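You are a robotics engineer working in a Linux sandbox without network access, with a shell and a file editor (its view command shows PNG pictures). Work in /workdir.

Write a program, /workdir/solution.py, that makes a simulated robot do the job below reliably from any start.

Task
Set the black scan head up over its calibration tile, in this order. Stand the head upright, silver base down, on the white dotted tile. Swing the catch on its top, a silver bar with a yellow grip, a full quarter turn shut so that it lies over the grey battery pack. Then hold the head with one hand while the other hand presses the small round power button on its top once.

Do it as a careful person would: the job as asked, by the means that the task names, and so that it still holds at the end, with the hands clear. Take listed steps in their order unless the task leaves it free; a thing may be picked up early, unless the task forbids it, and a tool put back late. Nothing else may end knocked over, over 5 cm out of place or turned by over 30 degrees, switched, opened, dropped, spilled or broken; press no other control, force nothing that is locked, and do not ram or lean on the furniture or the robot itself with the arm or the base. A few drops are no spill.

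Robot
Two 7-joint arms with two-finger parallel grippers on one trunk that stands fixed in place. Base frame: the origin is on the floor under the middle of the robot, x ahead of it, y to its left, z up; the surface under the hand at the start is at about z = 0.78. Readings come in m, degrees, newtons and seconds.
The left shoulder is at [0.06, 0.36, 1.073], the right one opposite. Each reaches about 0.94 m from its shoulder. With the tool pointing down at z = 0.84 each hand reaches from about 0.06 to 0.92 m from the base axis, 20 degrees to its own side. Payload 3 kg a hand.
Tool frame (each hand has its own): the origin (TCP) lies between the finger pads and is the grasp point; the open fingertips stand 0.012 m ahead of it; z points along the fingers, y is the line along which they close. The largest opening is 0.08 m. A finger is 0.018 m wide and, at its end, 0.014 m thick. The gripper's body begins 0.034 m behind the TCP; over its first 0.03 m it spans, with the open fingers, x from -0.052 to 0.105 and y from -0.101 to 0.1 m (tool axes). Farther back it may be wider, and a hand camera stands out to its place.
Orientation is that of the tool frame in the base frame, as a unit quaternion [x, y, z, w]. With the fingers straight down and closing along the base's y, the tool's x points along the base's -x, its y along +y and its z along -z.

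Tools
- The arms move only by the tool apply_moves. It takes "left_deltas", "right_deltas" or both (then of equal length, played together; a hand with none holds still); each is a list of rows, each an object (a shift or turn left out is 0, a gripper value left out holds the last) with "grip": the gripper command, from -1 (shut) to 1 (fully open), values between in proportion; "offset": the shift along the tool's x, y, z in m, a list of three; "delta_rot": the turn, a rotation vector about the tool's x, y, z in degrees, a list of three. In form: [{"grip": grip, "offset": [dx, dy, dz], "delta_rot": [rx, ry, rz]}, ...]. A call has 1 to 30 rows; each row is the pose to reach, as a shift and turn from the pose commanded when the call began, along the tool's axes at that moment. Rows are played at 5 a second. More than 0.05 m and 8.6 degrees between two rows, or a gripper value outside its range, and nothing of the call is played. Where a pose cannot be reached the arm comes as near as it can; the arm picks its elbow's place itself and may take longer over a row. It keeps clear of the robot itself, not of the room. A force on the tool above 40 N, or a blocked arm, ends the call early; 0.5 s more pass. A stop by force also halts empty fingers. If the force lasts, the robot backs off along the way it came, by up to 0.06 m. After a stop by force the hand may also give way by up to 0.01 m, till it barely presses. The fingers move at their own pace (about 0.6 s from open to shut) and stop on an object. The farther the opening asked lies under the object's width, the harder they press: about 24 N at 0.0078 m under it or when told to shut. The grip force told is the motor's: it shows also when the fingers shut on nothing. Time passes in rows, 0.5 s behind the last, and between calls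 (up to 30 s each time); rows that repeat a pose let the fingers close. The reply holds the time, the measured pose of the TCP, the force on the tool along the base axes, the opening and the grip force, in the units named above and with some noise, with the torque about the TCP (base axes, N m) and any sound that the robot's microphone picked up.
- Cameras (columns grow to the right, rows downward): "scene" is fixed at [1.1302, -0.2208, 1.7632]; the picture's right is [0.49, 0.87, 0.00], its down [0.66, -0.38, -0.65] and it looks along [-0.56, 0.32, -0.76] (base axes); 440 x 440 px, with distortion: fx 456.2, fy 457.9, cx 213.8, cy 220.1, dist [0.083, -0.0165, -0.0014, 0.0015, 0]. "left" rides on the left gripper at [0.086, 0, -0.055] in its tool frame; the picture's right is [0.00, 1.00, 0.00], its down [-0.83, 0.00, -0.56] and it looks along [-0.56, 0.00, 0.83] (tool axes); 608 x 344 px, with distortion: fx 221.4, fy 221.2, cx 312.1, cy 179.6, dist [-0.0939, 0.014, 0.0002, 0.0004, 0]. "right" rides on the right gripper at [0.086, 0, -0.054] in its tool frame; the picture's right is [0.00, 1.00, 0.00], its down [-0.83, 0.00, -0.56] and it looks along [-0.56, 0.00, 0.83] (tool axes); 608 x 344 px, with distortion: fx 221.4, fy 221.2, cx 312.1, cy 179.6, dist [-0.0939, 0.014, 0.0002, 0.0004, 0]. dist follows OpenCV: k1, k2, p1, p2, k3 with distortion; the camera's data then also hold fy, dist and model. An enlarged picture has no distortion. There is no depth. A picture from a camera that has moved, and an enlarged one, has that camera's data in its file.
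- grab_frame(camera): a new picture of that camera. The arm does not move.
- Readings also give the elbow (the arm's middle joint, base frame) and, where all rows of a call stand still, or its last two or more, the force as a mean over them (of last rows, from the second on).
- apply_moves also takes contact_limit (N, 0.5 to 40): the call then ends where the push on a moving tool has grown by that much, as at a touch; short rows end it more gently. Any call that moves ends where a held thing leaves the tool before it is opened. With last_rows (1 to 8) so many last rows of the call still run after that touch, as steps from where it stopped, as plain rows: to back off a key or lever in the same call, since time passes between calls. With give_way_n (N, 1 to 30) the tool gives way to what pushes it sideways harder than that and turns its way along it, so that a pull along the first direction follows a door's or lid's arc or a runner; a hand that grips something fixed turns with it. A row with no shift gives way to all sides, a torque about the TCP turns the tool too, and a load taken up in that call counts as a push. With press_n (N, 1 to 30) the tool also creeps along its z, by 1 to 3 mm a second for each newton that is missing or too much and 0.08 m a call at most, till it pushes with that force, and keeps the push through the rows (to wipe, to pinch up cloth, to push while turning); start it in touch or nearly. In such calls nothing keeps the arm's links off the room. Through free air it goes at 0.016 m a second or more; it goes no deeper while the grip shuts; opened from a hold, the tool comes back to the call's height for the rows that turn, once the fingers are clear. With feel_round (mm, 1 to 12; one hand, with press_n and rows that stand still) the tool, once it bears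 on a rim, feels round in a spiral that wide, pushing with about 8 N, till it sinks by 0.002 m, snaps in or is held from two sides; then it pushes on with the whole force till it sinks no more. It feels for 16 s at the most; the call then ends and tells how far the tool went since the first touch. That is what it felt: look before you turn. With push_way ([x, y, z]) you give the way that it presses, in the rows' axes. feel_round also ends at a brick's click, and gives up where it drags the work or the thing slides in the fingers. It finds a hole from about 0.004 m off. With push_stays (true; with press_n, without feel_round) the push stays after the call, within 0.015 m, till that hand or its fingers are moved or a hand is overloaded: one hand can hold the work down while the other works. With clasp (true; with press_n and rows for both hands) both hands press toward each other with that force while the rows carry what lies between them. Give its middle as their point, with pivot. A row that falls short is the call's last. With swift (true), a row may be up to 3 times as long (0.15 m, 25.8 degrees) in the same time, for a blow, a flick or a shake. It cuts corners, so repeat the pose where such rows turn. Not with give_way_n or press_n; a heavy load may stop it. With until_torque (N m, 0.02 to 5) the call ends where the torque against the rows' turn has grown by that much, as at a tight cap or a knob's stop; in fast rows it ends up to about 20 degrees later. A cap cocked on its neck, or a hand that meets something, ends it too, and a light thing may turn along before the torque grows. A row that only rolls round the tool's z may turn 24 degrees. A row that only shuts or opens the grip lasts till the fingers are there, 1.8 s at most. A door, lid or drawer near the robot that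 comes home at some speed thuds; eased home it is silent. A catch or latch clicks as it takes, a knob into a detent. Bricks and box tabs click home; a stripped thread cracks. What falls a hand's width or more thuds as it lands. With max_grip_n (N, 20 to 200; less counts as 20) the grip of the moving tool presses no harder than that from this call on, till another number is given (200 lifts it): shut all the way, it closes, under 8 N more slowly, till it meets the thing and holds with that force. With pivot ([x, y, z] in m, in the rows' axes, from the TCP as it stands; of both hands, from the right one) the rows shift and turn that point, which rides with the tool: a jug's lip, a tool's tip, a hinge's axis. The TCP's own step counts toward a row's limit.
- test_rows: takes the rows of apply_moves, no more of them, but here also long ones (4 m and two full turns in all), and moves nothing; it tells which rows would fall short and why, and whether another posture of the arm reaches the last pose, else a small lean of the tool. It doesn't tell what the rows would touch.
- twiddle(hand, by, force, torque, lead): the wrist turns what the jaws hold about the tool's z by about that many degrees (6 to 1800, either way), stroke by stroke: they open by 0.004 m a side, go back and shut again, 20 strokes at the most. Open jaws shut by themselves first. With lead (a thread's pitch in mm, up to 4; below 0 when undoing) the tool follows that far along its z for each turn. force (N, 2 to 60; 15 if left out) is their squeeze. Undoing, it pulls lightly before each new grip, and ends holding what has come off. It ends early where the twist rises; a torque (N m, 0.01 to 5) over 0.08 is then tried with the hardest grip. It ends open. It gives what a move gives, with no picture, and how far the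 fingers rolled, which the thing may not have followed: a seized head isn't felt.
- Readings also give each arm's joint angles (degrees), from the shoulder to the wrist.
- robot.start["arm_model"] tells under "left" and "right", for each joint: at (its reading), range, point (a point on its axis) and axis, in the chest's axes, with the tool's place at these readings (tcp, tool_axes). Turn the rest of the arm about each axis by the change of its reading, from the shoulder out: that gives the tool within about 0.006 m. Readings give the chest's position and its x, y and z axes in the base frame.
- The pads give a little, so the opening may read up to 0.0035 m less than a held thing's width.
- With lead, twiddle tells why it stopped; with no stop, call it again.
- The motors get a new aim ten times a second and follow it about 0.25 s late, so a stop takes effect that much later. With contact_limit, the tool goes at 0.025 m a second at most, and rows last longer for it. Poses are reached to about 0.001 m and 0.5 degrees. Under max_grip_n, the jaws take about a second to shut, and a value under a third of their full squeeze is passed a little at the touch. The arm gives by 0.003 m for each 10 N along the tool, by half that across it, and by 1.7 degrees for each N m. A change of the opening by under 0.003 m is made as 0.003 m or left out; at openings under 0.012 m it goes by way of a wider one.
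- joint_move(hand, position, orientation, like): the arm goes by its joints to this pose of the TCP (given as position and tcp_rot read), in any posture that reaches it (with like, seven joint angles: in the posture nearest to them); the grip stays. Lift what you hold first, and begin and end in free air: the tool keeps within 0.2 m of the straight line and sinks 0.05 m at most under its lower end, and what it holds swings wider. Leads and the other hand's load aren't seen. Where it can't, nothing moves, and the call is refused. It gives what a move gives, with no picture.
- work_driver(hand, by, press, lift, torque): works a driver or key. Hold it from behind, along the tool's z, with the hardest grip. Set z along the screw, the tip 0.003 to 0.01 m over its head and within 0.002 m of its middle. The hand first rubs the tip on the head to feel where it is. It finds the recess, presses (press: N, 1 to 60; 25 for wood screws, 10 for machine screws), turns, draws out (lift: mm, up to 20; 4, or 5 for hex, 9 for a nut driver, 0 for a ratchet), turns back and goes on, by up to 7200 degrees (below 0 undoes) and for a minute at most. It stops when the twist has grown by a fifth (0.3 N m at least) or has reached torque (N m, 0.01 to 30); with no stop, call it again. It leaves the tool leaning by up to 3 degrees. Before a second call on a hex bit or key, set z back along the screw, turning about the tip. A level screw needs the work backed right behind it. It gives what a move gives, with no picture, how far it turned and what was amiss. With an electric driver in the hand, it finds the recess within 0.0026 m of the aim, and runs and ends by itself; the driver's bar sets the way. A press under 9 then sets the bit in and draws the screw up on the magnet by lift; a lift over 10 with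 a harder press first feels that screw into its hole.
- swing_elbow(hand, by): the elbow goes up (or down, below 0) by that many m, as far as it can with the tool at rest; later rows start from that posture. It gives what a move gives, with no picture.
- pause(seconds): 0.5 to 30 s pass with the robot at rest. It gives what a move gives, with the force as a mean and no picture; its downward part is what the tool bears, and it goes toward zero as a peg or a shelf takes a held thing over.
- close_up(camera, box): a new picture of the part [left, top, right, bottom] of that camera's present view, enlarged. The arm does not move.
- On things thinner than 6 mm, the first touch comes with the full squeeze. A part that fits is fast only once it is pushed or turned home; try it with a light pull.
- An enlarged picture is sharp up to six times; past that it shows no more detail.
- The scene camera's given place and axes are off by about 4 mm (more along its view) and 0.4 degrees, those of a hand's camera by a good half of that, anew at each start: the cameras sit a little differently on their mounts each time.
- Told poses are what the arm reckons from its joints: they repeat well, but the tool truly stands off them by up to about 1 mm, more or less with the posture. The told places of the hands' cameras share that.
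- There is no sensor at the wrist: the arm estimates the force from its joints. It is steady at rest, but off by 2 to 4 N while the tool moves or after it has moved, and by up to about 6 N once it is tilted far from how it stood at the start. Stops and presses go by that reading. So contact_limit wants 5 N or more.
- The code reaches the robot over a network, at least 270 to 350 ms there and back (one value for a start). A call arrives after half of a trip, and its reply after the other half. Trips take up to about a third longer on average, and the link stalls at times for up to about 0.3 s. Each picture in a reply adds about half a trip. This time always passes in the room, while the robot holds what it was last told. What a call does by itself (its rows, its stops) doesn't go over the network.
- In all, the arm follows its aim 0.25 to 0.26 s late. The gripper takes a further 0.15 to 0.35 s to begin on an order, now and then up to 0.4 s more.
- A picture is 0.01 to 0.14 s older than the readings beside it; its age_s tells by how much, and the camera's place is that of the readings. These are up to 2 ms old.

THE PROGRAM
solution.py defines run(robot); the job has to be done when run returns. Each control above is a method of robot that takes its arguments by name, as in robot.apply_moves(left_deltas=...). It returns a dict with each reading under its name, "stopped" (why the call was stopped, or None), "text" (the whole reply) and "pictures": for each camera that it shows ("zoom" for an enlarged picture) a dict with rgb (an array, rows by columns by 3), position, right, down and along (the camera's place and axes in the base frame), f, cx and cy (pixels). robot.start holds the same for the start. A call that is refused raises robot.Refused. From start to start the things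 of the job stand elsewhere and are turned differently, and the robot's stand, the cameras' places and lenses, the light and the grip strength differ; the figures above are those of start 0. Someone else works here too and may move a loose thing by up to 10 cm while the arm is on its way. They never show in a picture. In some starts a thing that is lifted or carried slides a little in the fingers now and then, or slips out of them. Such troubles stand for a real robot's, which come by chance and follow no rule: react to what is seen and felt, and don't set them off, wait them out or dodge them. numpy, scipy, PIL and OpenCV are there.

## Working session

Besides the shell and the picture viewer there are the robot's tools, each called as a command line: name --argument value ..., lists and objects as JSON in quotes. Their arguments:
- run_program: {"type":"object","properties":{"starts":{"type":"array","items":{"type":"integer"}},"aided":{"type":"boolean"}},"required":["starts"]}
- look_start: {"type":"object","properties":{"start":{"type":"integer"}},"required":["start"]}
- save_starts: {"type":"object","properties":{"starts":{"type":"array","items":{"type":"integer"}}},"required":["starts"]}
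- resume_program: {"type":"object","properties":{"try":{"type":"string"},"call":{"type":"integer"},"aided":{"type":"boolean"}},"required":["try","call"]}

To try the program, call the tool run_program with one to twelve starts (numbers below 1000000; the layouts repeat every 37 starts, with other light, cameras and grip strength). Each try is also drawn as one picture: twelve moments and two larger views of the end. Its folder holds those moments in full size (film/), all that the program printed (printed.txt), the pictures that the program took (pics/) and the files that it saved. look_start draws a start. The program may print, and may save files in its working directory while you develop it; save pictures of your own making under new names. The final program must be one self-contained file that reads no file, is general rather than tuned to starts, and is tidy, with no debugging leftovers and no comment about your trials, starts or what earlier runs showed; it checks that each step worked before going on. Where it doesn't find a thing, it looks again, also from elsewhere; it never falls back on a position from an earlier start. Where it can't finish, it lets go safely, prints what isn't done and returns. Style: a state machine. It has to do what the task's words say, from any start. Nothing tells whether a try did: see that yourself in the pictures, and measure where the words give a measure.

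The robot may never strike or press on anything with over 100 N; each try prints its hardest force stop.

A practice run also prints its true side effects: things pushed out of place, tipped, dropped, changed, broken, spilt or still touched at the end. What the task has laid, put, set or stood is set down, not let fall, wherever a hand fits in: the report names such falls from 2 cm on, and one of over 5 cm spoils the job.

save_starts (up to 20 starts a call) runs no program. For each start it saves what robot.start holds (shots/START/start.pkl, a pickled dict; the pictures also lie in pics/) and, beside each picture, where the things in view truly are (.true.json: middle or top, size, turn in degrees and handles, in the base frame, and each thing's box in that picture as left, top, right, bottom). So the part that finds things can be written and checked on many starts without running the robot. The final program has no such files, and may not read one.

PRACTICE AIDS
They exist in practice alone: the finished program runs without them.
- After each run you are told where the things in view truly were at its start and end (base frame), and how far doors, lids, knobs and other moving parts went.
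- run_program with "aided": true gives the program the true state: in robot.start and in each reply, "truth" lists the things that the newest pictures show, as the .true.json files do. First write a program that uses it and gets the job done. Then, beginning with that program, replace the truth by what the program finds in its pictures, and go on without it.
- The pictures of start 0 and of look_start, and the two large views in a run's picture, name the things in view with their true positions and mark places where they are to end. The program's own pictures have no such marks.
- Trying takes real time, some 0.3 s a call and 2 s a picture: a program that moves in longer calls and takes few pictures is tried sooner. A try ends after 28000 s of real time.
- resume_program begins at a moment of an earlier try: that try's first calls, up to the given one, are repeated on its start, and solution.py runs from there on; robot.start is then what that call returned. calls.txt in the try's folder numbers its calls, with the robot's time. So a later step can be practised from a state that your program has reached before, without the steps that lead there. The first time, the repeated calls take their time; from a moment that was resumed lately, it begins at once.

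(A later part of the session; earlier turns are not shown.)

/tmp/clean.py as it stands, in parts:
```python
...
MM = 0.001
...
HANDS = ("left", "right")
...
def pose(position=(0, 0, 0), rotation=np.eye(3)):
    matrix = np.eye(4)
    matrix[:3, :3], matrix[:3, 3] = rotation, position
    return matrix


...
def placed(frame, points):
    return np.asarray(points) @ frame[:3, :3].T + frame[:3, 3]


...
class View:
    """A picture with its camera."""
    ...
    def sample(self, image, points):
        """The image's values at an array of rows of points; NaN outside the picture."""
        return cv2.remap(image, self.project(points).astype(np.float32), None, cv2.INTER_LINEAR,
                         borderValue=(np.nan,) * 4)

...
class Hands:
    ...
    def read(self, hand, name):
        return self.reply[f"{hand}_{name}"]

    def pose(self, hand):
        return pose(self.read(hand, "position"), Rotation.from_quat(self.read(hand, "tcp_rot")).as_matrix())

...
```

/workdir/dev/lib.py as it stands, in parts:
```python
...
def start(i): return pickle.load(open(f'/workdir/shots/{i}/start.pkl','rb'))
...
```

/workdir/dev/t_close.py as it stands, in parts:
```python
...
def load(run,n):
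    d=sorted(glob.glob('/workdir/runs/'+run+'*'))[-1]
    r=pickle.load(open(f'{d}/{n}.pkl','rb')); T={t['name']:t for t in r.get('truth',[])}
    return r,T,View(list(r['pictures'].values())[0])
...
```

```bash
cd /workdir; cat src/d_plan.py
```

```text
# ---------------------------------------------------------------- ways of doing each step

CARRY_GRIP = tool(np.array([10, 0, 129.5]) * MM, 180, 60, True)
CARRY_Z = BENCH_Z + 28 * MM
ABOVE_HEAD = BENCH_Z + 0.235
HOLD_GRIPS = [tool(np.array([-65, 0, 124]) * MM, 0, pitch, True) for pitch in (20, 35, 50)]
HOLD_LOOK = tool(np.array([-110, 0, 225]) * MM, 0, 45, True)
CATCH_GRIPS = [tool(np.array([-6, 0, 195]) * MM, heading, pitch, True)
               for heading in (0, 180) for pitch in (105, 90, 75, 60, 45)]
CATCH_OVERSHOOT = 2.5
SHUT = 10
PUSHER = tool(np.array([-63, 0, 18]) * MM, 0, 57, False)
LEEWAY = 0.036
CAREFUL, FAIR, BOLD = 1.0, 0.6, 0.25


def backed(frame, distance):
    return frame @ pose((0, 0, -distance))


def over(frame):
    """The pose lifted so far that the hand is above a head, wherever that stands."""
    return raised(frame, max(ABOVE_HEAD - frame[2, 3], 0))


def tip_at(point, heading, pitch, camera_up):
    """The tool pose with the lower edge of the fingertips on a point."""
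    return tool(point, heading, pitch, camera_up) @ pose(np.array([9 if camera_up else -9, 0, -12]) * MM)


PRESS_POSES = [press for press in (tip_at(BUTTON, heading, pitch, camera_up) for heading in range(90, 271, 30)
                                   for pitch in (80, 60, 42) for camera_up in (True, False))
               if gap_to_head(hand_balls(press), np.eye(4)) > 6 * MM]


def easiest(ways):
    return min((way for way in ways if way), key=lambda way: way.cost, default=None)


def carry_poses(start, goal, turn):
    """Look, grip, lift and carry, set down, draw back, look."""
    carried = [frame @ CARRY_GRIP for frame in glide(at_height(start, CARRY_Z), at_height(goal, CARRY_Z), turn)]
    return [backed(start @ CARRY_GRIP, 0.12), start @ CARRY_GRIP, *carried, goal @ CARRY_GRIP,
            goal @ moved(CARRY_GRIP, [0.06, 0, 0.035]), backed(goal @ CARRY_GRIP, 0.12)]


def slide_poses(start, goal, grip):
    """Look, come near, grip the pack end, slide the head over the bench, draw back, look."""
    return [*hold_poses(start, grip), *[frame @ grip for frame in glide(start, goal)[1:-1]],
            *hold_poses(goal, grip)[::-1]]


def catch_poses(head, angle, grip):
    """Look, straddle the yellow grip, turn it shut, draw back."""
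    turning = [catch_frame(head, part) @ grip for part in np.linspace(angle, -CATCH_OVERSHOOT, 9)]
    return [raised(backed(turning[0], 0.06), 0.04), *turning, raised(backed(turning[-1], 0.06), 0.04)]


def hold_poses(head, grip):
    """Look, come near, grip the pack end."""
    return [head @ HOLD_LOOK, head @ backed(grip, 0.05), head @ grip]


def press_poses(head, press):
    """Wait, hover, press the button."""
    return [over(head @ backed(press, 0.06)), raised(head @ press, 0.015), raised(head @ press, -0.008)]


def drag_poses(tile, goal, touch):
    """Look, touch the tile, drag it, look."""
    dragged = [frame @ touch for frame in glide(tile, goal)]
    return [over(backed(dragged[0], 0.06)), *dragged, over(backed(dragged[-1], 0.06))]


def push_poses(side, goal):
    """Look, come down behind a side of the tile, push it, draw back, look."""
    behind = moved(PUSHER, [-0.03, 0, 0])
    return [over(side @ moved(behind, [-0.04, 0, 0])), raised(side @ behind, 0.03), side @ behind, side @ PUSHER,
            goal @ PUSHER, raised(goal @ behind, 0.01), over(goal @ moved(behind, [-0.04, 0, 0]))]


@dataclass
class Plan:
    """Where the tile and the head are to stand, and the way of the next step toward that."""
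    tile: np.ndarray
    head: np.ndarray
    care: float
    cost: float
    way: Way


class Planner:
    """Finds ways for the steps, and a stand for the head at which all of them can be done."""

    def __init__(self, arms, bench):
        self.arms, self.bench = arms, bench
        self.failures = []

    def way(self, hand, poses, heads, care, **choice):
        """A way through the poses that begins and ends aloft, unless its like has failed twice."""
        arm = self.arms[hand]
        poses = [arm.aloft(poses[0]), *poses, arm.aloft(poses[-1])]
        if sum(old.hand == hand and all(abs(old.poses[k] - poses[k]).max() < 0.04 for k in (2, -3))
               for old in self.failures) >= 2:
            return None
        way = arm.way(poses, heads, care)
        if way:
            way.choice = choice
        return way

    def park(self, hand, target, other):
        """A way to a pose from which the hand watches the target, clear of the other hand's way."""
        arm, options = self.arms[hand], []
        for reach, outward, rise in ((0.36, 0, 0.22), (0.3, 5, 0.36), (0.3, 40, 0.36)):
            position = arm.shoulder + reach * unit(outward * np.sign(arm.shoulder[1])) + [0, 0, rise]
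            line = target[:3, 3] - position
            pitch = min(34 + np.degrees(np.arctan2(-line[2], np.hypot(*line[:2]))), 90)
            way = arm.way([tool(position, bearing(line), pitch, False)], [], BOLD)
            if way:
                options.append((min(gap_between(way.balls[0], np.vstack(other.balls)), 0.08), way))
        return best_of(options) if options else None

    def carriers(self, head, care):
        """The hands that can take the head up from a pose, or set it down there."""
        return {hand for hand, arm in self.arms.items()
                if arm.reaches([backed(head @ CARRY_GRIP, 0.12), head @ CARRY_GRIP], care)}

    def can_hold(self, head, care):
        """A quick test of whether one hand reaches the pack end and the other the button."""
        return any(self.arms[presser].spare(head @ PRESS_POSES).max() > 0
                   and any(self.arms[holder].reaches(hold_poses(head, grip), care) for grip in HOLD_GRIPS)
                   for holder, presser in (HANDS, HANDS[::-1]))

    def carry(self, start, goal, care):
        if not self.bench.is_free(start, goal, 0.03 + 0.04 * care):
            return None
        turn = wrap(yaw_of(goal) - yaw_of(start))
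        turns = [turn] if abs(turn) < 100 else [turn, turn - 360 * np.sign(turn)]
        return easiest(self.way(hand, carry_poses(start, goal, turn), glide(start, goal, turn), care,
                                step="carry", goal=goal, turn=turn) for hand in HANDS for turn in turns)

    def slide(self, start, goal, care):
        return easiest(self.way(hand, slide_poses(start, goal, grip), glide(start, goal), care,
                                step="slide", goal=goal, grip=grip) for hand in HANDS for grip in HOLD_GRIPS)

    def catch(self, head, angle, care):
        return easiest(self.way(hand, catch_poses(head, angle, grip), [head], care, grip=grip)
                       for hand in HANDS for grip in CATCH_GRIPS)

    def press(self, head, care):
        """The cost and the ways of the hand that holds and of the hand that presses, or None."""
        pairs = []
        for holder, presser in (HANDS, HANDS[::-1]):
            holds = [self.way(holder, hold_poses(head, grip), [head], care, grip=grip) for grip in HOLD_GRIPS]
            holds = [hold for hold in holds if hold]
            for press in PRESS_POSES if holds else []:
                way = self.way(presser, press_poses(head, press), [head], care, press=press)
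                for hold in holds if way else []:
                    gap = gap_between(hold.balls_at(-2), np.vstack(way.balls))
                    if gap > 0.02 + 0.01 * care:
                        pairs.append((hold.cost + way.cost + 2 * np.exp(-gap / 0.03), hold, way))
        return min(pairs, key=lambda pair: pair[0], default=None)

    def drags(self, tile, goal, care):
        """All ways to drag the tile to a goal, the easiest first."""
        ways = []
        for hand, arm in self.arms.items():
            ahead = bearing(tile[:3, 3] - arm.shoulder) - yaw_of(tile)
            for pitch, short in ((60, 0), (45, 0.025)):
                for heading in ahead + np.array([0, -35, 35]):
                    touch = tip_at([0, 0, TILE_HEIGHT] - short * unit(heading), heading, pitch, True)
                    way = self.way(hand, drag_poses(tile, goal, touch), [], care, step="drag", goal=goal, touch=touch)
                    if way:
                        way.cost += 20 * short
                        ways.append(way)
        return sorted(ways, key=lambda way: way.cost)

    def push(self, tile, home, head, care):
        """A way to push the tile home by a side along which the head lies; it only runs square to that side."""
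        heading = bearing(home[:3, 3] - tile[:3, 3])
        askew = wrap(heading - yaw_of(tile), 90)
        steer = np.clip(askew, -4, 4)
        side = level(*tile[:3, 3], heading - askew + steer)
        ahead, aside, _ = placed(inverse(side), home[:3, 3])
        if abs(wrap(yaw_of(head) - yaw_of(side) + steer - 90, 180)) > 12 - 8 * care:
            return None
        if not self.bench.is_free(side, side @ level(-0.095), 0.04 + 0.012 * care):
            return None
        for short in (0, 0.012, 0.024):
            if np.hypot(short, aside) < LEEWAY - 0.01 * care:
                goal = side @ level(ahead - short)
                way = easiest(self.way(hand, push_poses(side, goal), [], care, side=side, goal=goal) for hand in HANDS)
                if way:
                    way.cost += 30 * short
                    return way
        return None

    def shut_and_push(self, tile, home, head, angle, care):
        """The cost of shutting the catch at a stand and of pushing the tile home, or None."""
        ways = [self.push(tile, home, head, care)] if apart(tile, home) > LEEWAY else []
        if all(ways) and angle > SHUT:
            ways.append(self.catch(head, angle, care))
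        return sum(way.cost for way in ways) if all(ways) else None

    def will_do(self, tile, home, head, angle):
        """Whether the rest of the job can be done where the head now stands."""
        return self.shut_and_push(tile, home, head, angle, BOLD) is not None and bool(self.press(head, BOLD))

    def spots(self, tile, home):
        """Lists of places for the tile, from where it lies to ever farther from home, with their costs."""
        yield 0.0, [tile]
        inward = bearing(sum(arm.shoulder for arm in self.arms.values()) / 2 - home[:3, 3])
        yield 1.0, [moved(home, 0.028 * unit(inward + aside)) for aside in (-50, -25, 0, 25, 50)]
        for length in np.arange(0.06, 0.75, 0.03):
            yield 2.0 + 3 * length, [
                home @ level(yaw=quarter + turn) @ level(length, yaw=-quarter)
                for turn in (0, -10, 10, -20, 20) for quarter in range(0, 360, 90)
                if abs(wrap(yaw_of(home) + quarter + turn - inward)) < 70]

    def keep_to(self, plan, head, tile):
        """The plan's next step from how things now stand, or None if that has become too hard."""
        spot = tile if apart(tile, plan.tile) < 0.012 else plan.tile
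        goal = spot @ inverse(plan.tile) @ plan.head
        ways = Search(self, head, tile, max(0.6 * plan.care, BOLD)).direct(head, spot, goal)
        return ways and Plan(spot, goal, plan.care, plan.cost, ways[0])

    def choose(self, head, tile, home, angle):
        """The plan with the least moving about and the least strain, or None."""
        for care in (CAREFUL, FAIR, BOLD):
            search, plans, rounds = Search(self, head, tile, care), [], 0
            for cost, spots in self.spots(tile, home):
                if plans and (rounds == 2 or cost + 1 > min(plan.cost for plan in plans)):
                    break
                rounds += bool(plans)
                for plan in islice(search.plans(spots, home, angle), 2):
                    plan.cost += cost
                    plans.append(plan)
            if plans:
                return min(plans, key=lambda plan: plan.cost)
        return None


class Search:
    """The search for ways to bring the head and the tile from where they are to a stand."""

    def __init__(self, planner, head, tile, care):
        self.planner, self.head, self.tile, self.care = planner, head, tile, care
        self.known = {}

    def once(self, method, *poses):
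        """What a method of the planner gives for these poses, worked out only the first time."""
        key = (method.__name__, np.array(poses).tobytes())
            self.known[key] = method(*poses, self.care)

    def direct(self, head, spot, goal):
        """The ways that drag the tile to its spot, if need be, and carry the head onto it; or None."""
        ways = []
        if spot is not self.tile:
            if gap_to_line(head, self.tile, spot) < 0.135 + 0.015 * self.care:
                return None
            ways.append(next((way for way in self.once(self.planner.drags, self.tile, spot)
                              if gap_to_head(np.vstack(way.balls), head) > 0.02 + 0.015 * self.care), None))
        if all(ways):
            ways.append(self.planner.carry(head, goal, self.care))
        return ways if all(ways) else None

    @cached_property
    def stops(self):
        """Free poses at which the head may be put by, the handiest first."""
        head = self.head
        places = [level(*(head[:2, 3] + shift), BENCH_Z, yaw_of(head)) for shift in grid(*[np.arange(-300, 301, 60)] * 2)]
        stops = [(apart(head, place) + abs(turn) / 700, place @ level(yaw=turn)) for place in places
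                 if self.planner.bench.is_bare(head, place, 0.08) for turn in range(-150, 151, 30)]
        return sorted(stops, key=lambda stop: stop[0])

    def by_stop(self, spot, goal):
        """The like, with the head first carried or slid to a stop, to be gripped anew there."""
        planner, head, tile = self.planner, self.head, self.tile
        placers = self.once(planner.carriers, goal)
        found = []
        for effort, stop in self.stops:
            if (gap_to_line(stop, tile, spot) < 0.15 or abs(wrap(yaw_of(goal) - yaw_of(stop))) > 120
                    or not placers & self.once(planner.carriers, stop)):
                continue
            first = self.once(planner.carriers, head) and self.once(planner.carry, head, stop)
            if (not first and head[2, 3] < BENCH_Z + 0.005
                    and gap_to_line(tile, head, stop) > min(0.13, apart(head, tile) - 0.005)):
                first = self.once(planner.slide, head, stop)
            rest = first and self.direct(stop, spot, goal)
            if rest:
                found.append((1.0 + effort + first.cost + sum(way.cost for way in rest), first))
            if len(found) == 6:
                break
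        return min(found, key=lambda route: route[0], default=None)

    def plans(self, spots, home, angle):
        """Plans for the given places of the tile, from the most promising on."""
        planner, trials = self.planner, []
        for spot in spots:
            if spot is not self.tile and not planner.bench.is_bare(self.tile, spot, 0.06):
                continue
            for turn in range(0, 360, 15 if apart(spot, home) < LEEWAY else 90):
                goal = spot @ level(z=TILE_HEIGHT, yaw=turn + CATCH_OVERSHOOT)
                if self.once(planner.carriers, goal) and planner.can_hold(goal, self.care):
                    cost = planner.shut_and_push(spot, home, goal, angle, self.care)
                    if cost is not None:
                        ways = self.direct(self.head, spot, goal)
                        route = ways and (sum(way.cost for way in ways), ways[0])
                        trials.append((cost + abs(wrap(yaw_of(spot) - yaw_of(home))) / 50, route, spot, goal))
        for cost, route, spot, goal in sorted(trials, key=lambda trial: trial[0] + (trial[1] or [2])[0]):
            pair = planner.press(goal, self.care)
            route = pair and (route or self.by_stop(spot, goal))
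            if route:
                yield Plan(spot, goal, self.care, cost + pair[0] + route[0], route[1])
```

```bash
cd /workdir; cat dev/cat.py; python3 dev/cat.py 021_start44 64 66 73 90; cat src/b_vision.py
```

```text
import pickle,sys,glob,os
from PIL import Image,ImageDraw
ims=[]
if os.path.exists('/workdir/dev/v.png'): os.remove('/workdir/dev/v.png')
for n in sys.argv[1:]:
    if '_start' in n: d=sorted(glob.glob('/workdir/runs/'+n+'*'))[-1]; continue
    f=f'{d}/{n}.pkl' if not n.isdigit() else f'{d}/p{int(n):03d}.pkl'
    if not os.path.exists(f): print('missing',f); continue
    r=pickle.load(open(f,'rb'))['pictures']; im=Image.fromarray(list(r.values())[0]['rgb'])
    if im.size[1]>344: im=im.resize((im.size[0]*344//im.size[1],344))
    ImageDraw.Draw(im).text((3,3),n,fill=(255,0,0)); ims.append(im)
cols=min(len(ims),3 if len(ims)!=4 else 2)
w=max(i.size[0] for i in ims);h=max(i.size[1] for i in ims)
W=Image.new('RGB',(w*cols,h*((len(ims)+cols-1)//cols)))
for k,im in enumerate(ims): W.paste(im,((k%cols)*w,(k//cols)*h))
W.save('/workdir/dev/v.png')

# ---------------------------------------------------------------- the look of the head and the tile

def rectangle_edges(x0, x1, y0, y1, z, bright_inside):
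    """Points on a level rectangle (mm), each with the direction in which it gets darker."""
    xs, ys = np.arange(x0 + 2, x1 - 1, 2.0), np.arange(y0 + 2, y1 - 1, 2.0)
    sides = [(grid(xs, y0, z), -90), (grid(xs, y1, z), 90), (grid(x0, ys, z), 180), (grid(x1, ys, z), 0)]
    sign = 1 if bright_inside else -1
    return np.vstack([np.hstack([points, np.tile(sign * unit(out), (len(points), 1))])
                      for points, out in sides])


def circle_edges(x, y, z, radius, bright_inside, count):
    out = np.array([unit(angle) for angle in np.arange(count) * 360 / count])
    return np.hstack([(np.array([x, y, z]) + out * radius) * MM, out if bright_inside else -out])


LABEL_CENTRE = np.array([-38.2, 0, 176]) * MM
LABEL_EDGES = rectangle_edges(-61.4, -15.0, -15.2, 15.2, 176, True)
DISPLAY_EDGES = rectangle_edges(13.7, 70, -24.3, -2.6, 142.2, False)
HEAD_EDGES = np.vstack([LABEL_EDGES, DISPLAY_EDGES[DISPLAY_EDGES[:, 0] < 69 * MM],
                        circle_edges(5.2, 18, 142.5, 2.8, True, 8), circle_edges(5.2, 27, 142.5, 2.8, True, 8)])
HEAD_WHITE = grid(np.arange(-56, -19, 6), np.arange(-11, 12, 5.5), 176)
HEAD_DARK = np.vstack([grid(np.arange(-60, -14, 7), [-19.5, 19.5], 176), grid([-65, -11], [-12, 0, 12], 176),
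                       grid(np.arange(20, 69, 8), [-30, 2, 32], 142), grid([22, 32, 66], [10, 18, 25], 142),
                       grid(np.arange(-66, -10, 9), [-32, 32], 140)])
HEAD_CYAN = grid(np.arange(19, 66, 3), [-15, -12], 142)
HEAD_YELLOW = grid([2, 6], [-2, 2], 197)
HEAD_BOXES = np.array([[[-30, -30, 0], [30, 30, 21]], [[-70, -52, 21], [78, 52, 60]],
                       [[-74, -36, 60], [74, 36, 141]], [[-68, -22, 141], [-5, 22, 175]]]) * MM
HEAD_HULL = np.array([[[-81, -54, 0], [84, 54, 66]], [[-74, -36, 66], [84, 36, 143]],
                      [[-68, -25, 143], [-3, 25, 181]], [[-16, -20, 143], [11, 7, 198]]]) * MM
CATCH_BOXES = np.array([[[-50, -5, 177], [7, 5, 181]], [[-19, -4.5, 181], [7, 4.5, 197]]]) * MM
DISPLAY = grid(np.arange(17, 68, 1.5), np.arange(-18, -8, 1.5), 142)

TILE_DOTS = grid(np.arange(-36, 37, 12), np.arange(-23, 38, 12), 16)
TILE_RIM = rectangle_edges(-49.3, 49.3, -49.3, 49.3, 16, True)[::2]
TILE_EDGES = np.vstack([circle_edges(*dot / MM, 2.3, False, 4) for dot in TILE_DOTS])
TILE_LOOKALIKES = np.array([level(*(shift + [0, MM]), 0, yaw) @ level(0, -MM)
                            for shift in grid(*[np.arange(-24, 25, 12)] * 2) for yaw in range(0, 360, 90)])


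def catch_frame(head, angle):
    """The frame of the catch, which lies along -x when shut (0) and along -y when open (90)."""
    return head @ level(*PIVOT, angle)


def tile_picture(cell, blur):
    """The tile seen from above on a greyer ground, rows along y."""
    y, x = np.mgrid[-72:72.1:0.5, -72:72.1:0.5]
    picture = np.where(np.maximum(abs(x), abs(y)) < 49.5, 1.0, 0.7)
    for dot in TILE_DOTS / MM:
        picture[np.hypot(x - dot[0], y - dot[1]) < 2.3] = 0.15
    picture[(abs(x) < 38) & (abs(y + 39.5) < 2.5)] = 0.65
    picture = ndimage.gaussian_filter(picture, blur / MM / 0.5)
    every = round(cell / MM / 0.5)
    first = (len(picture) // 2) % every
    return picture[first::every, first::every].astype(np.float32)


def hidden(points, eye, frame, boxes):
    """Which points the boxes (corners in the given frame) hide from the eye."""
    start = placed(inverse(frame), points)[:, None]
    ray = placed(inverse(frame), eye) - start + 1e-9
    first, second = (boxes[:, 0] - start) / ray, (boxes[:, 1] - start) / ray
    enter, leave = np.minimum(first, second).max(-1), np.maximum(first, second).min(-1)
    return ((leave > np.maximum(enter, 0)) & (enter < 1)).any(-1)


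# ---------------------------------------------------------------- pictures

class View:
    """A picture with its camera."""

    def __init__(self, picture):
        self.data = picture
        self.eye = np.asarray(picture["position"], float)
        self.axes = np.array([picture["right"], picture["down"], picture["along"]], float)
        self.rgb = picture["rgb"].astype(np.float32)
        self.grey = self.rgb.mean(-1)
        self.height, self.width = self.grey.shape

    def project(self, points):
        """Columns and rows of base-frame points; far outside for points that are out of sight."""
        local = (points - self.eye) @ self.axes.T
        depth = np.maximum(local[..., 2], 1e-3)
        x, y = local[..., 0] / depth, local[..., 1] / depth
        r2 = x * x + y * y
        k1, k2, p1, p2, k3 = self.data.get("dist", np.zeros(5))
        bend = np.minimum(r2, 4.0)
        scale = 1 + bend * (k1 + bend * (k2 + bend * k3))
        x, y = (x * scale + 2 * p1 * x * y + p2 * (bend + 2 * x * x),
                y * scale + 2 * p2 * x * y + p1 * (bend + 2 * y * y))
        pixels = np.stack([self.data["cx"] + self.data["f"] * x,
                           self.data["cy"] + self.data.get("fy", self.data["f"]) * y], -1) - 0.5
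        return np.where((r2 < 4)[..., None] & (local[..., 2:] > 1e-3), pixels, -1e4)

    def shows(self, points, border=1):
        pixels = self.project(points)
        return ((pixels >= border) & (pixels < np.array([self.width, self.height]) - 1 - border)).all(-1)

    def sample(self, image, points):
        """The image's values at an array of rows of points; NaN outside the picture."""
        return cv2.remap(image, self.project(points).astype(np.float32), None, cv2.INTER_LINEAR,
                         borderValue=(np.nan,) * 4)

    def grain(self, point):
        """How many metres a pixel covers at a point."""
        return max((point - self.eye) @ self.axes[2], 0.02) / self.data["f"]

    def distance(self, frame):
        return float(np.linalg.norm(frame[:3, 3] - self.eye))

    def box(self, point, radius):
        """The part of the picture round a point, or None if the point is out of sight."""
        if not self.shows(point, 3):
            return None
        half = max(radius / self.grain(point), self.height / 12) * np.array([self.width / self.height, 1])
        size = np.array([self.width, self.height])
        half = np.minimum(half, size / 2)
        middle = np.clip(self.project(point), half, size - half)
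        return [int(round(v)) for v in (*(middle - half), *(middle + half))]


def plane(centre, radius, cell, z):
    """A level square of points, rows along y."""
    steps = np.arange(-round(radius / cell), round(radius / cell) + 1) * cell
    x, y = np.meshgrid(centre[0] + steps, centre[1] + steps)
    return np.stack([x, y, np.full_like(x, z)], -1)


def peaks(score, spacing, count):
    """Row and column of the highest local maxima."""
    rows, columns = np.nonzero((score == ndimage.maximum_filter(score, spacing)) & (score > 0))
    return [(rows[i], columns[i]) for i in np.argsort(-score[rows, columns])[:count]]


def guess_heads(view, centre, radius, z):
    """Likely poses of a head whose foot stands at height z, as (score, pose), the best first."""
    cell = 3 * MM
    points = plane(centre, radius, cell, z + LABEL_CENTRE[2])
    smooth = cv2.GaussianBlur(view.rgb, (0, 0), max(0.5, 0.8 * MM / view.grain(points.mean((0, 1)))))
    light = np.log(smooth.mean(-1) + 10)
    flat = view.sample(light, points)
    flat[np.isnan(flat)] = light.mean()
    spots = cv2.GaussianBlur(flat, (0, 0), 3) - cv2.GaussianBlur(flat, (0, 0), 7)
    turns = np.array([level(yaw=yaw)[:3, :3] for yaw in range(0, 360, 6)])
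    shifts = grid([-3, 0, 3], [-3, 0, 3], 0)
    parts = [HEAD_WHITE, HEAD_DARK, HEAD_CYAN, HEAD_YELLOW]
    offsets = np.einsum("tij,pj->tpi", turns, np.vstack(parts) - LABEL_CENTRE)
    offsets = (offsets[:, None] + shifts[None, :, None]).reshape(len(turns) * len(shifts), -1, 3)
    guesses = []
    for row, column in peaks(spots, 9, 25):
        colours = view.sample(smooth, points[row, column] + offsets) + 10
        white, dark, cyan, yellow = np.split(colours, np.cumsum([len(part) for part in parts[:-1]]), 1)
        paper = np.nan_to_num(white, nan=10).mean(1)[:, None]
        dark, cyan, yellow = (np.nan_to_num(part / paper, nan=0.6) for part in (dark, cyan, yellow))
        evenness = np.nan_to_num(white / paper).mean(-1).std(1)
        score = (1 - np.minimum(dark.mean(-1), 1.2).mean(1) - evenness
                 + np.clip(2 * (cyan[..., 1:].min(-1) - cyan[..., 0]).mean(1), -0.1, 0.3)
                 + np.clip(0.5 * (yellow[..., :2].min(-1) - yellow[..., 2]).mean(1), -0.1, 0.2))
        best = np.argmax(score)
        turn, shift = turns[best // len(shifts)], shifts[best % len(shifts)]
        guesses.append((score[best], pose(points[row, column] + shift - turn @ LABEL_CENTRE, turn)))
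    return sorted(guesses, key=lambda guess: -guess[0])


def guess_tiles(view, centre, radius, fine):
    """Likely poses of the tile, as (score, pose), the best first. A fine search needs a close-up."""
    cell, blur, half, turns = ((1.5 * MM, 1.2 * MM, 33, np.arange(0, 360, 4)) if fine else
                               (3 * MM, 2.4 * MM, 20, np.arange(0, 360, 10)))
    points = plane(centre, radius + half * cell, cell, BENCH_Z + TILE_HEIGHT)
    smooth = cv2.GaussianBlur(view.grey, (0, 0), max(0.4, 0.5 * cell / view.grain(points.mean((0, 1)))))
    flat = view.sample(smooth, points)
    flat[np.isnan(flat)] = smooth.mean()
    model = tile_picture(cell, blur)

    def detail(image):
        return image / (cv2.GaussianBlur(image, (0, 0), 6) + 1e-3) if fine else image

    middle = len(model) // 2
    window = slice(middle - half, middle + half + 1)
    flat = detail(flat)
    scores = np.array([cv2.matchTemplate(
        flat + np.indices(flat.shape).sum(0).astype(np.float32) % 2 * 0.01 * flat.mean(),
        cv2.warpAffine(detail(model), cv2.getRotationMatrix2D((middle, middle), -float(turn), 1), model.shape,
                       borderMode=cv2.BORDER_REPLICATE)[window, window], cv2.TM_CCOEFF_NORMED)
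        for turn in turns])
    best = scores.max(0)
    return [(best[row, column], level(*points[row + half, column + half, :2], BENCH_Z,
                                      turns[np.argmax(scores[:, row, column])]))
            for row, column in peaks(best, 21, 6)]


def nudge(values):
    """A small change of pose: three shifts and a rotation vector in radians."""
    return pose(values[:3], Rotation.from_rotvec(values[3:]).as_matrix())


def fit_edges(view, edges, frame, freedom, widths):
    """Move a model so that its edges lie on the picture's.

    `freedom` tells how far the six parts of the pose may be expected to be off; the edges are
    sought within each of `widths` in turn. Gives the pose and how far each edge stays off.
    """
    points, normals = edges[:, :3], edges[:, 3:]
    grain = view.grain(placed(frame, points.mean(0)))
    change = np.zeros(6)

    def pixels(values, shift=0.0):
        return view.project(placed(frame @ nudge(values), points + shift))

    for width in widths:
        width = max(width, 3 * grain)
        smooth = cv2.GaussianBlur(view.grey, (0, 0), max(0.7, width / 6 / grain))
        offsets = np.linspace(-width, width, 25)
        profiles = view.sample(smooth, placed(frame @ nudge(change),
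                                              points[:, None] + normals[:, None] * offsets[:, None]))
        fall = np.nan_to_num((profiles[:, :-2] - profiles[:, 2:]) / (profiles.mean(1, keepdims=True) + 10))
        top = fall.max(1, keepdims=True)
        steep = np.maximum(fall - 0.6 * top, 1e-9)
        strength = np.clip(top[:, 0] / 0.08, 0, 1)
        seen = pixels(change, normals * (steep @ offsets[1:-1] / steep.sum(1))[:, None])
        along = pixels(change, np.cross(normals, [0, 0, MM])) - pixels(change)
        across = along[:, ::-1] * [1, -1] / (np.linalg.norm(along, axis=1, keepdims=True) + 1e-9)

        def errors(values):
            return ((pixels(values) - seen) * across).sum(1) * grain

        for scale in (width, width / 2, width / 4):
            error = errors(change)
            slope = np.column_stack([(errors(change + step) - error) * 1e3 for step in np.diag(freedom) * 1e-3])
            weight = strength / (1 + (error / scale) ** 2) ** 2 / (4 * grain) ** 2
            change = change - freedom * np.linalg.solve(slope.T * weight @ slope + np.eye(6),
                                                        slope.T * weight @ error + change / freedom)
    return frame @ nudge(change), np.where(strength > 0.3, abs(errors(change)), np.inf)


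CLOSE = 0.45
LEANING = 6
FLAT = np.array([0.02, 0.02, 1e-5, 1e-5, 1e-5, 0.2])
UPRIGHT = np.array([0.02, 0.02, 0.005, 1e-5, 1e-5, 0.2])
FREE = np.array([0.02, 0.02, 0.02, 0.2, 0.2, 0.2])
SHIFTS = np.array([level(*(LABEL_CENTRE + [x, y, 0]), turn / MM) @ pose(-LABEL_CENTRE)
                   for x, y, turn in grid(*[np.arange(-9, 9.1, 1.5)] * 3)])
LEANS = np.array([pose(LABEL_CENTRE, Rotation.from_rotvec([x, y, 0], degrees=True).as_matrix()) @ pose(-LABEL_CENTRE)
                  for x in np.arange(-21, 22, 3) for y in np.arange(-21, 22, 3)])


def in_sight(view, points, head, angle):
    """Which of the points on the head's top are in the picture, with neither pack nor catch before them."""
    points = placed(head, points + [0, 0, 0.5 * MM])
    fat = np.array([[-1.5, -1.5, 0], [1.5, 1.5, 0]]) * MM
    return (view.shows(points, 3) & ~hidden(points, view.eye, head, HEAD_BOXES + fat)
            & ~hidden(points, view.eye, catch_frame(head, angle), CATCH_BOXES + fat))


def stood_at(view, head, z):
    """The head moved along the line of sight to its label until its foot is at height z."""
    line = placed(head, LABEL_CENTRE) - view.eye
    return moved(head, line * (z - head[2, 3]) / line[2])


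def contrasts(view, edges, trials):
    """How well the picture shows a model's edges at each of many poses."""
    sides = np.vstack([edges[:, :3] - 1.5 * MM * edges[:, 3:], edges[:, :3] + 1.5 * MM * edges[:, 3:]])
    light = view.sample(view.grey, sides @ trials[:, :3, :3].transpose(0, 2, 1) + trials[:, None, :3, 3])
    bright, dark = np.split(light, 2, 1)
    return np.nan_to_num((bright - dark) / (bright + dark + 20))


def sharpest(view, trials, angle):
    """Of many like poses of the head, the one whose edges show the most contrast, as (contrast, pose)."""
    edges = HEAD_EDGES[in_sight(view, HEAD_EDGES[:, :3], trials[len(trials) // 2], angle)]
    if len(edges) < 40:
        return 0.0, trials[len(trials) // 2]
    contrast = contrasts(view, edges, trials).mean(1) - 0.3 * (1 - trials[:, 2, 2])
    return contrast.max(), trials[contrast.argmax()]


def fit_head(view, guess, angle, freedom):
    """The head's pose at a close guess, and the share of its label's rim that bears it out."""
    visible = in_sight(view, HEAD_EDGES[:, :3], guess, angle)
    on_label = (np.arange(len(HEAD_EDGES)) < len(LABEL_EDGES))[visible]
    if on_label.sum() < 0.6 * len(LABEL_EDGES):
        return guess, 0.0
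    head, misses = fit_edges(view, HEAD_EDGES[visible], guess, freedom, (2.5 * MM, 1.5 * MM, 1.5 * MM))
    return head, np.mean(misses[on_label] < 1.5 * MM)


def best_of(trials):
    return max(trials, key=lambda trial: trial[0])[1]


def standing_head(view, guess, angle, heights):
    """The pose of a head that stands at one of the heights or leans, with its share as above."""
    guess = level(*guess[:3, 3], yaw_of(guess)) if tilt_of(guess) < LEANING else guess
    upright = best_of(sharpest(view, stood_at(view, guess, z) @ SHIFTS, angle) for z in heights)
    if view.distance(upright) < CLOSE:
        leaning = best_of(sharpest(view, stood_at(view, upright, upright[2, 3] + rise) @ LEANS, angle)
                          for rise in np.arange(-12, 13, 4) * MM)
        leaning, share = fit_head(view, sharpest(view, leaning @ SHIFTS, angle)[1], angle, FREE)
        if tilt_of(leaning) >= LEANING and share > 0.7:
            return leaning, share
    head, share = fit_head(view, level(*upright[:3, 3], yaw_of(upright)), angle, UPRIGHT)
    return at_height(head, upright[2, 3]), share


def held_head(view, guess, angle):
    """The pose of the head in the fingers, where it may have slipped or swung; or None."""
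    head = best_of(sharpest(view, stood_at(view, guess, guess[2, 3] + rise) @ SHIFTS, angle)
                   for rise in np.arange(-16, 5, 4) * MM)
    head, share = fit_head(view, fit_head(view, head, angle, FREE)[0], angle, FREE)
    return head if share > 0.8 else None


def fit_tile(view, guess):
    """The tile's pose near a guess, and the share of its dots that the picture bears out.

    The dots fit as well when they are shifted or turned onto each other; the rim decides.
    """
    edges = np.vstack([TILE_EDGES, TILE_RIM])
    trials = fit_edges(view, TILE_EDGES, guess, FLAT, (3 * MM, 2 * MM))[0] @ TILE_LOOKALIKES
    best = trials[np.clip(contrasts(view, edges, trials), -0.1, 0.1).mean(1).argmax()]
    tile, misses = fit_edges(view, edges, best, FLAT, (2 * MM,))
    return tile, np.mean(misses[:len(TILE_EDGES)] < 1.1 * MM)


def catch_angle(view, head, known):
    """How far the catch stands open, from the outline of its yellow grip; None if that is not seen.

    A flat view tells too little to change what is known.
    """
    points = placed(head, plane(PIVOT, 45 * MM, MM, 180 * MM))
    colours = np.nan_to_num(view.sample(view.rgb, points)) + 20
    yellow = np.clip(colours[..., :2].min(-1) / colours[..., 2] - 1.3, 0, 0.5)
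    angles = np.arange(-6, 97, 2)
    scores = [cv2.matchTemplate(yellow, hidden(points[2:-2, 2:-2].reshape(-1, 3), view.eye, catch_frame(head, angle),
                                               CATCH_BOXES[1:]).reshape(len(points) - 4, -1).astype(np.float32),
                                cv2.TM_CCOEFF_NORMED).max() for angle in angles]
    if max(scores) < 0.55:
        return None
    line = view.eye - points.mean((0, 1))
    return float(np.clip(angles[np.argmax(scores)], 0, 90)) if line[2] > 0.55 * np.linalg.norm(line) else known


def display_lit(view, head, angle):
    """Whether the head's display shows text; None if it is out of sight."""
    points = DISPLAY[in_sight(view, DISPLAY, head, angle)]
    if len(points) < 0.3 * len(DISPLAY):
        return None
    colours = view.sample(view.rgb, placed(head, points)[None])[0]
    return bool(np.percentile(colours[:, 1:].min(-1) - colours[:, 0], 90) > 18)
```

View /workdir/dev/v.png

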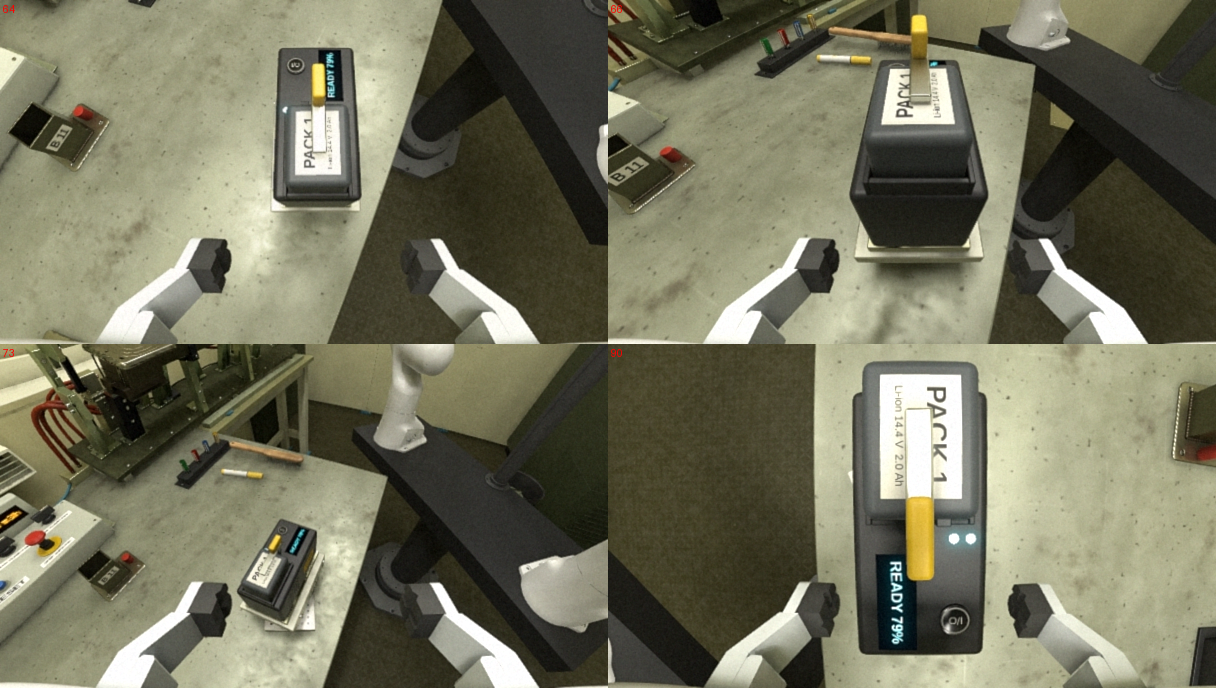

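```bash
cd /workdir; cat dev/lib.py dev/build.sh dev/ed.py; cat > dev/t_fing.py <<'E'
exec(open('/tmp/clean.py').read())
import pickle,glob
from PIL import Image
rows=[]
for i in range(0,12):
    s=pickle.load(open(f'shots/{i}/start.pkl','rb')); r=[]
    for h in HANDS:
        v=View(s['pictures'][h]); T=pose(s[h+'_position'],Rotation.from_quat(s[h+'_tcp_rot']).as_matrix())
        for sg in (1,-1):
            z,y=np.mgrid[25:-40:-0.33,30:85:0.33]
            P=np.stack([0*z+9,sg*y,z],-1)*MM
            r.append(np.nan_to_num(v.sample(v.rgb,placed(T,P))))
    rows.append(np.hstack(r))
W=np.hstack([np.vstack(rows[:6]),np.vstack(rows[6:])]); Image.fromarray(W.astype(np.uint8)).save('dev/v.png'); print(W.shape)
E
sh dev/build.sh log; python3 dev/t_fing.py
```

```text
import pickle,json,sys,time,glob,os
exec(''.join(open(f).read() for f in sorted(glob.glob('/workdir/src/*.py'))))
def start(i): return pickle.load(open(f'/workdir/shots/{i}/start.pkl','rb'))
def truth(i):
    T={}
    for c in ['scene','left','right']:
        for t in json.load(open(f'/workdir/shots/{i}/pics/000_{c}.true.json'))['things']: T[t['name']]=t
    h=T['black scan head'];t=T['calibration tile']
    return level(*h['centre'][:2],h['foot_top_z'][0],h['yaw'])@level(-.0025),level(*t['centre'][:2],t['foot_top_z'][0],t['yaw'])
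cd /workdir; LC_ALL=C; cat $(ls src/*.py | sort) > /tmp/clean.py
if [ "$1" = log ]; then cat /tmp/clean.py dev/log.py > solution.py; else cp /tmp/clean.py solution.py; fi
python3 -c "import ast;ast.parse(open('/workdir/solution.py').read())"; wc -l solution.py
def sub(f,a,b):
    f='/workdir/'+f; s=open(f).read(); assert s.count(a)==1,(f,s.count(a),a); open(f,'w').write(s.replace(a,b))
def between(f,a,b,new):
    f='/workdir/'+f; s=open(f).read(); i=s.index(a); j=s.index(b,i) if b else len(s); open(f,'w').write(s[:i]+new+s[j:])
1597 solution.py
(1182, 1336, 3)
```

View /workdir/dev/v.png

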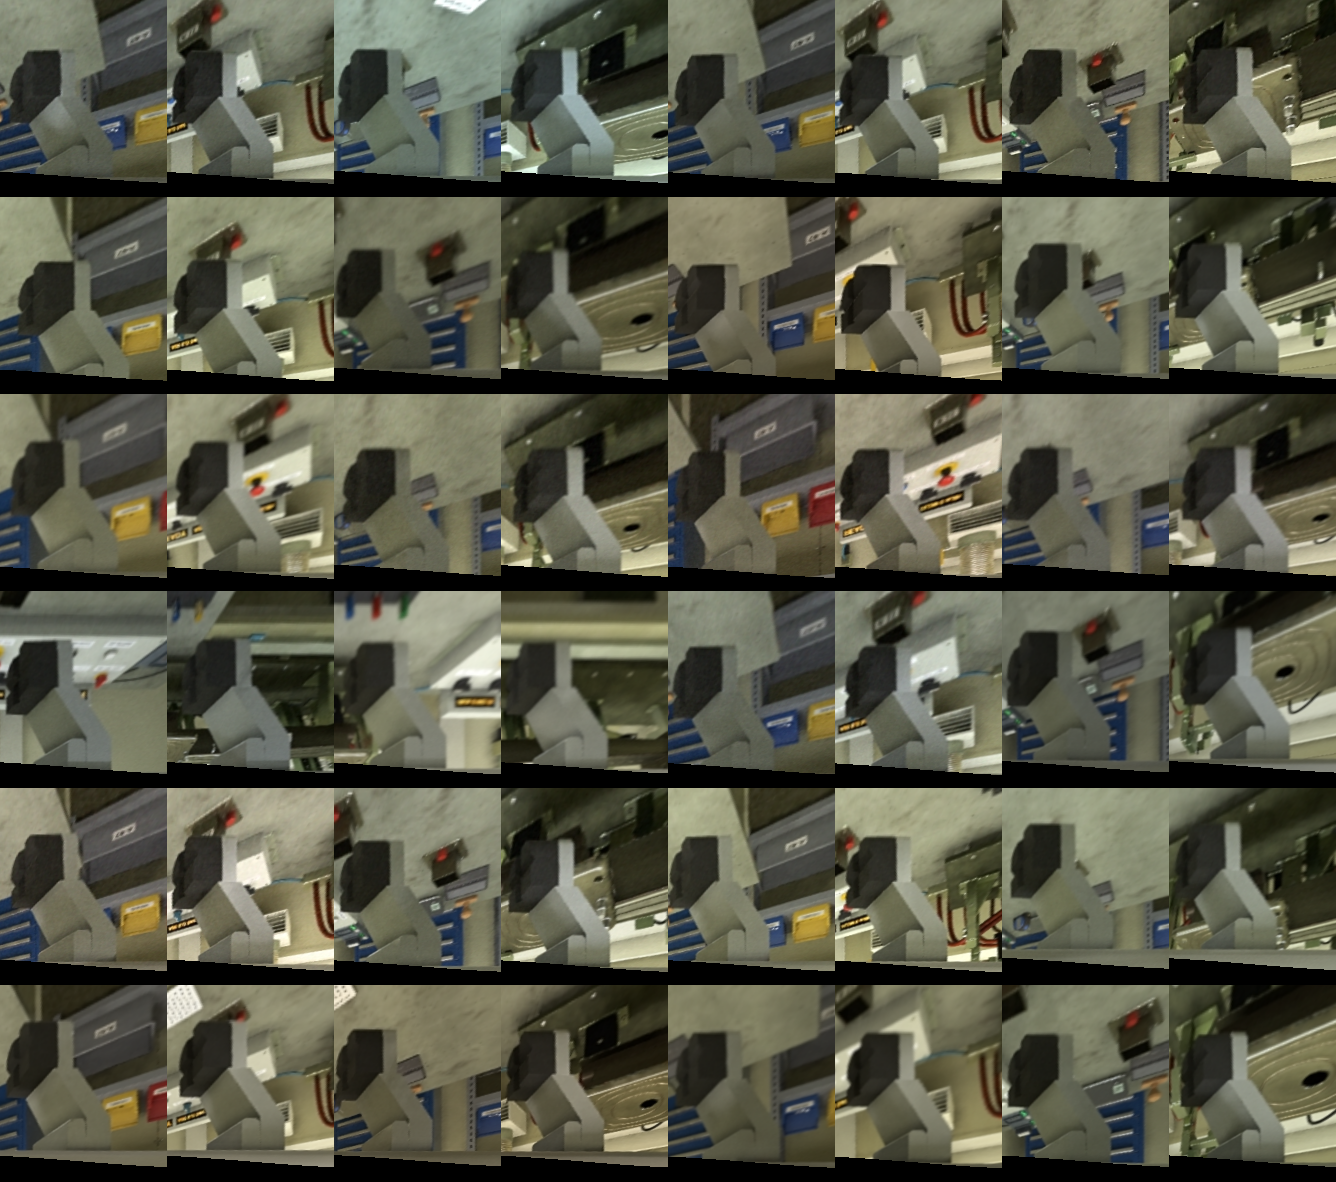

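```bash
cd /workdir; cat > dev/t_fing.py <<'E'
exec(open('/tmp/clean.py').read())
import pickle,glob
from PIL import Image, ImageDraw
pats=[]
z,y=np.mgrid[25:-40:-0.25,30:85:0.25]
for i in range(0,40):
    s=pickle.load(open(f'shots/{i}/start.pkl','rb'))
    for h in HANDS:
        v=View(s['pictures'][h]); T=pose(s[h+'_position'],Rotation.from_quat(s[h+'_tcp_rot']).as_matrix())
        for sg in (1,-1):
            P=np.stack([0*z+9,sg*y,z],-1)*MM
            pats.append(np.log(np.nan_to_num(v.sample(v.grey,placed(T,P)),nan=50)+10))
ref=pats[1][45:150,30:100]
for it in range(3):
    S=[];A=[]
    for p in pats:
        m=cv2.matchTemplate(p[15:190,0:130],ref,cv2.TM_CCOEFF_NORMED); r,c=np.unravel_index(m.argmax(),m.shape); S.append((r-30,c-30))
    S=np.array(S,float); print(S.mean(0)*.25,S.std(0)*.25); S-=S.mean(0)
    M=np.mean([ndimage.shift(p,-s,order=1,mode='nearest') for p,s in zip(pats,S)],0).astype(np.float32); ref=M[45:150,30:100]
im=Image.fromarray(np.clip((np.exp(M)-10)*1.8,0,255).astype(np.uint8)).resize((220*4,260*4)).convert('RGB'); d=ImageDraw.Draw(im)
for Y in range(30,85,5): d.line([((Y-30)*16+2,0),((Y-30)*16+2,1040)],fill=(255,0,0)); d.text(((Y-30)*16+4,0),str(Y),fill=(255,255,0))
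for Z in range(25,-40,-5): d.line([(0,(25-Z)*16+2),(880,(25-Z)*16+2)],fill=(255,0,0)); d.text((0,(25-Z)*16+4),str(Z),fill=(255,255,0))
im.save('dev/v.png')
E
python3 dev/t_fing.py
```

```text
[2.58125 0.96875] [2.33176938 1.87744632]
[ 0.6703125 -0.03125  ] [2.27338058 1.89216105]
[ 0.26875  -0.053125] [2.30599592 1.9011484 ]
```

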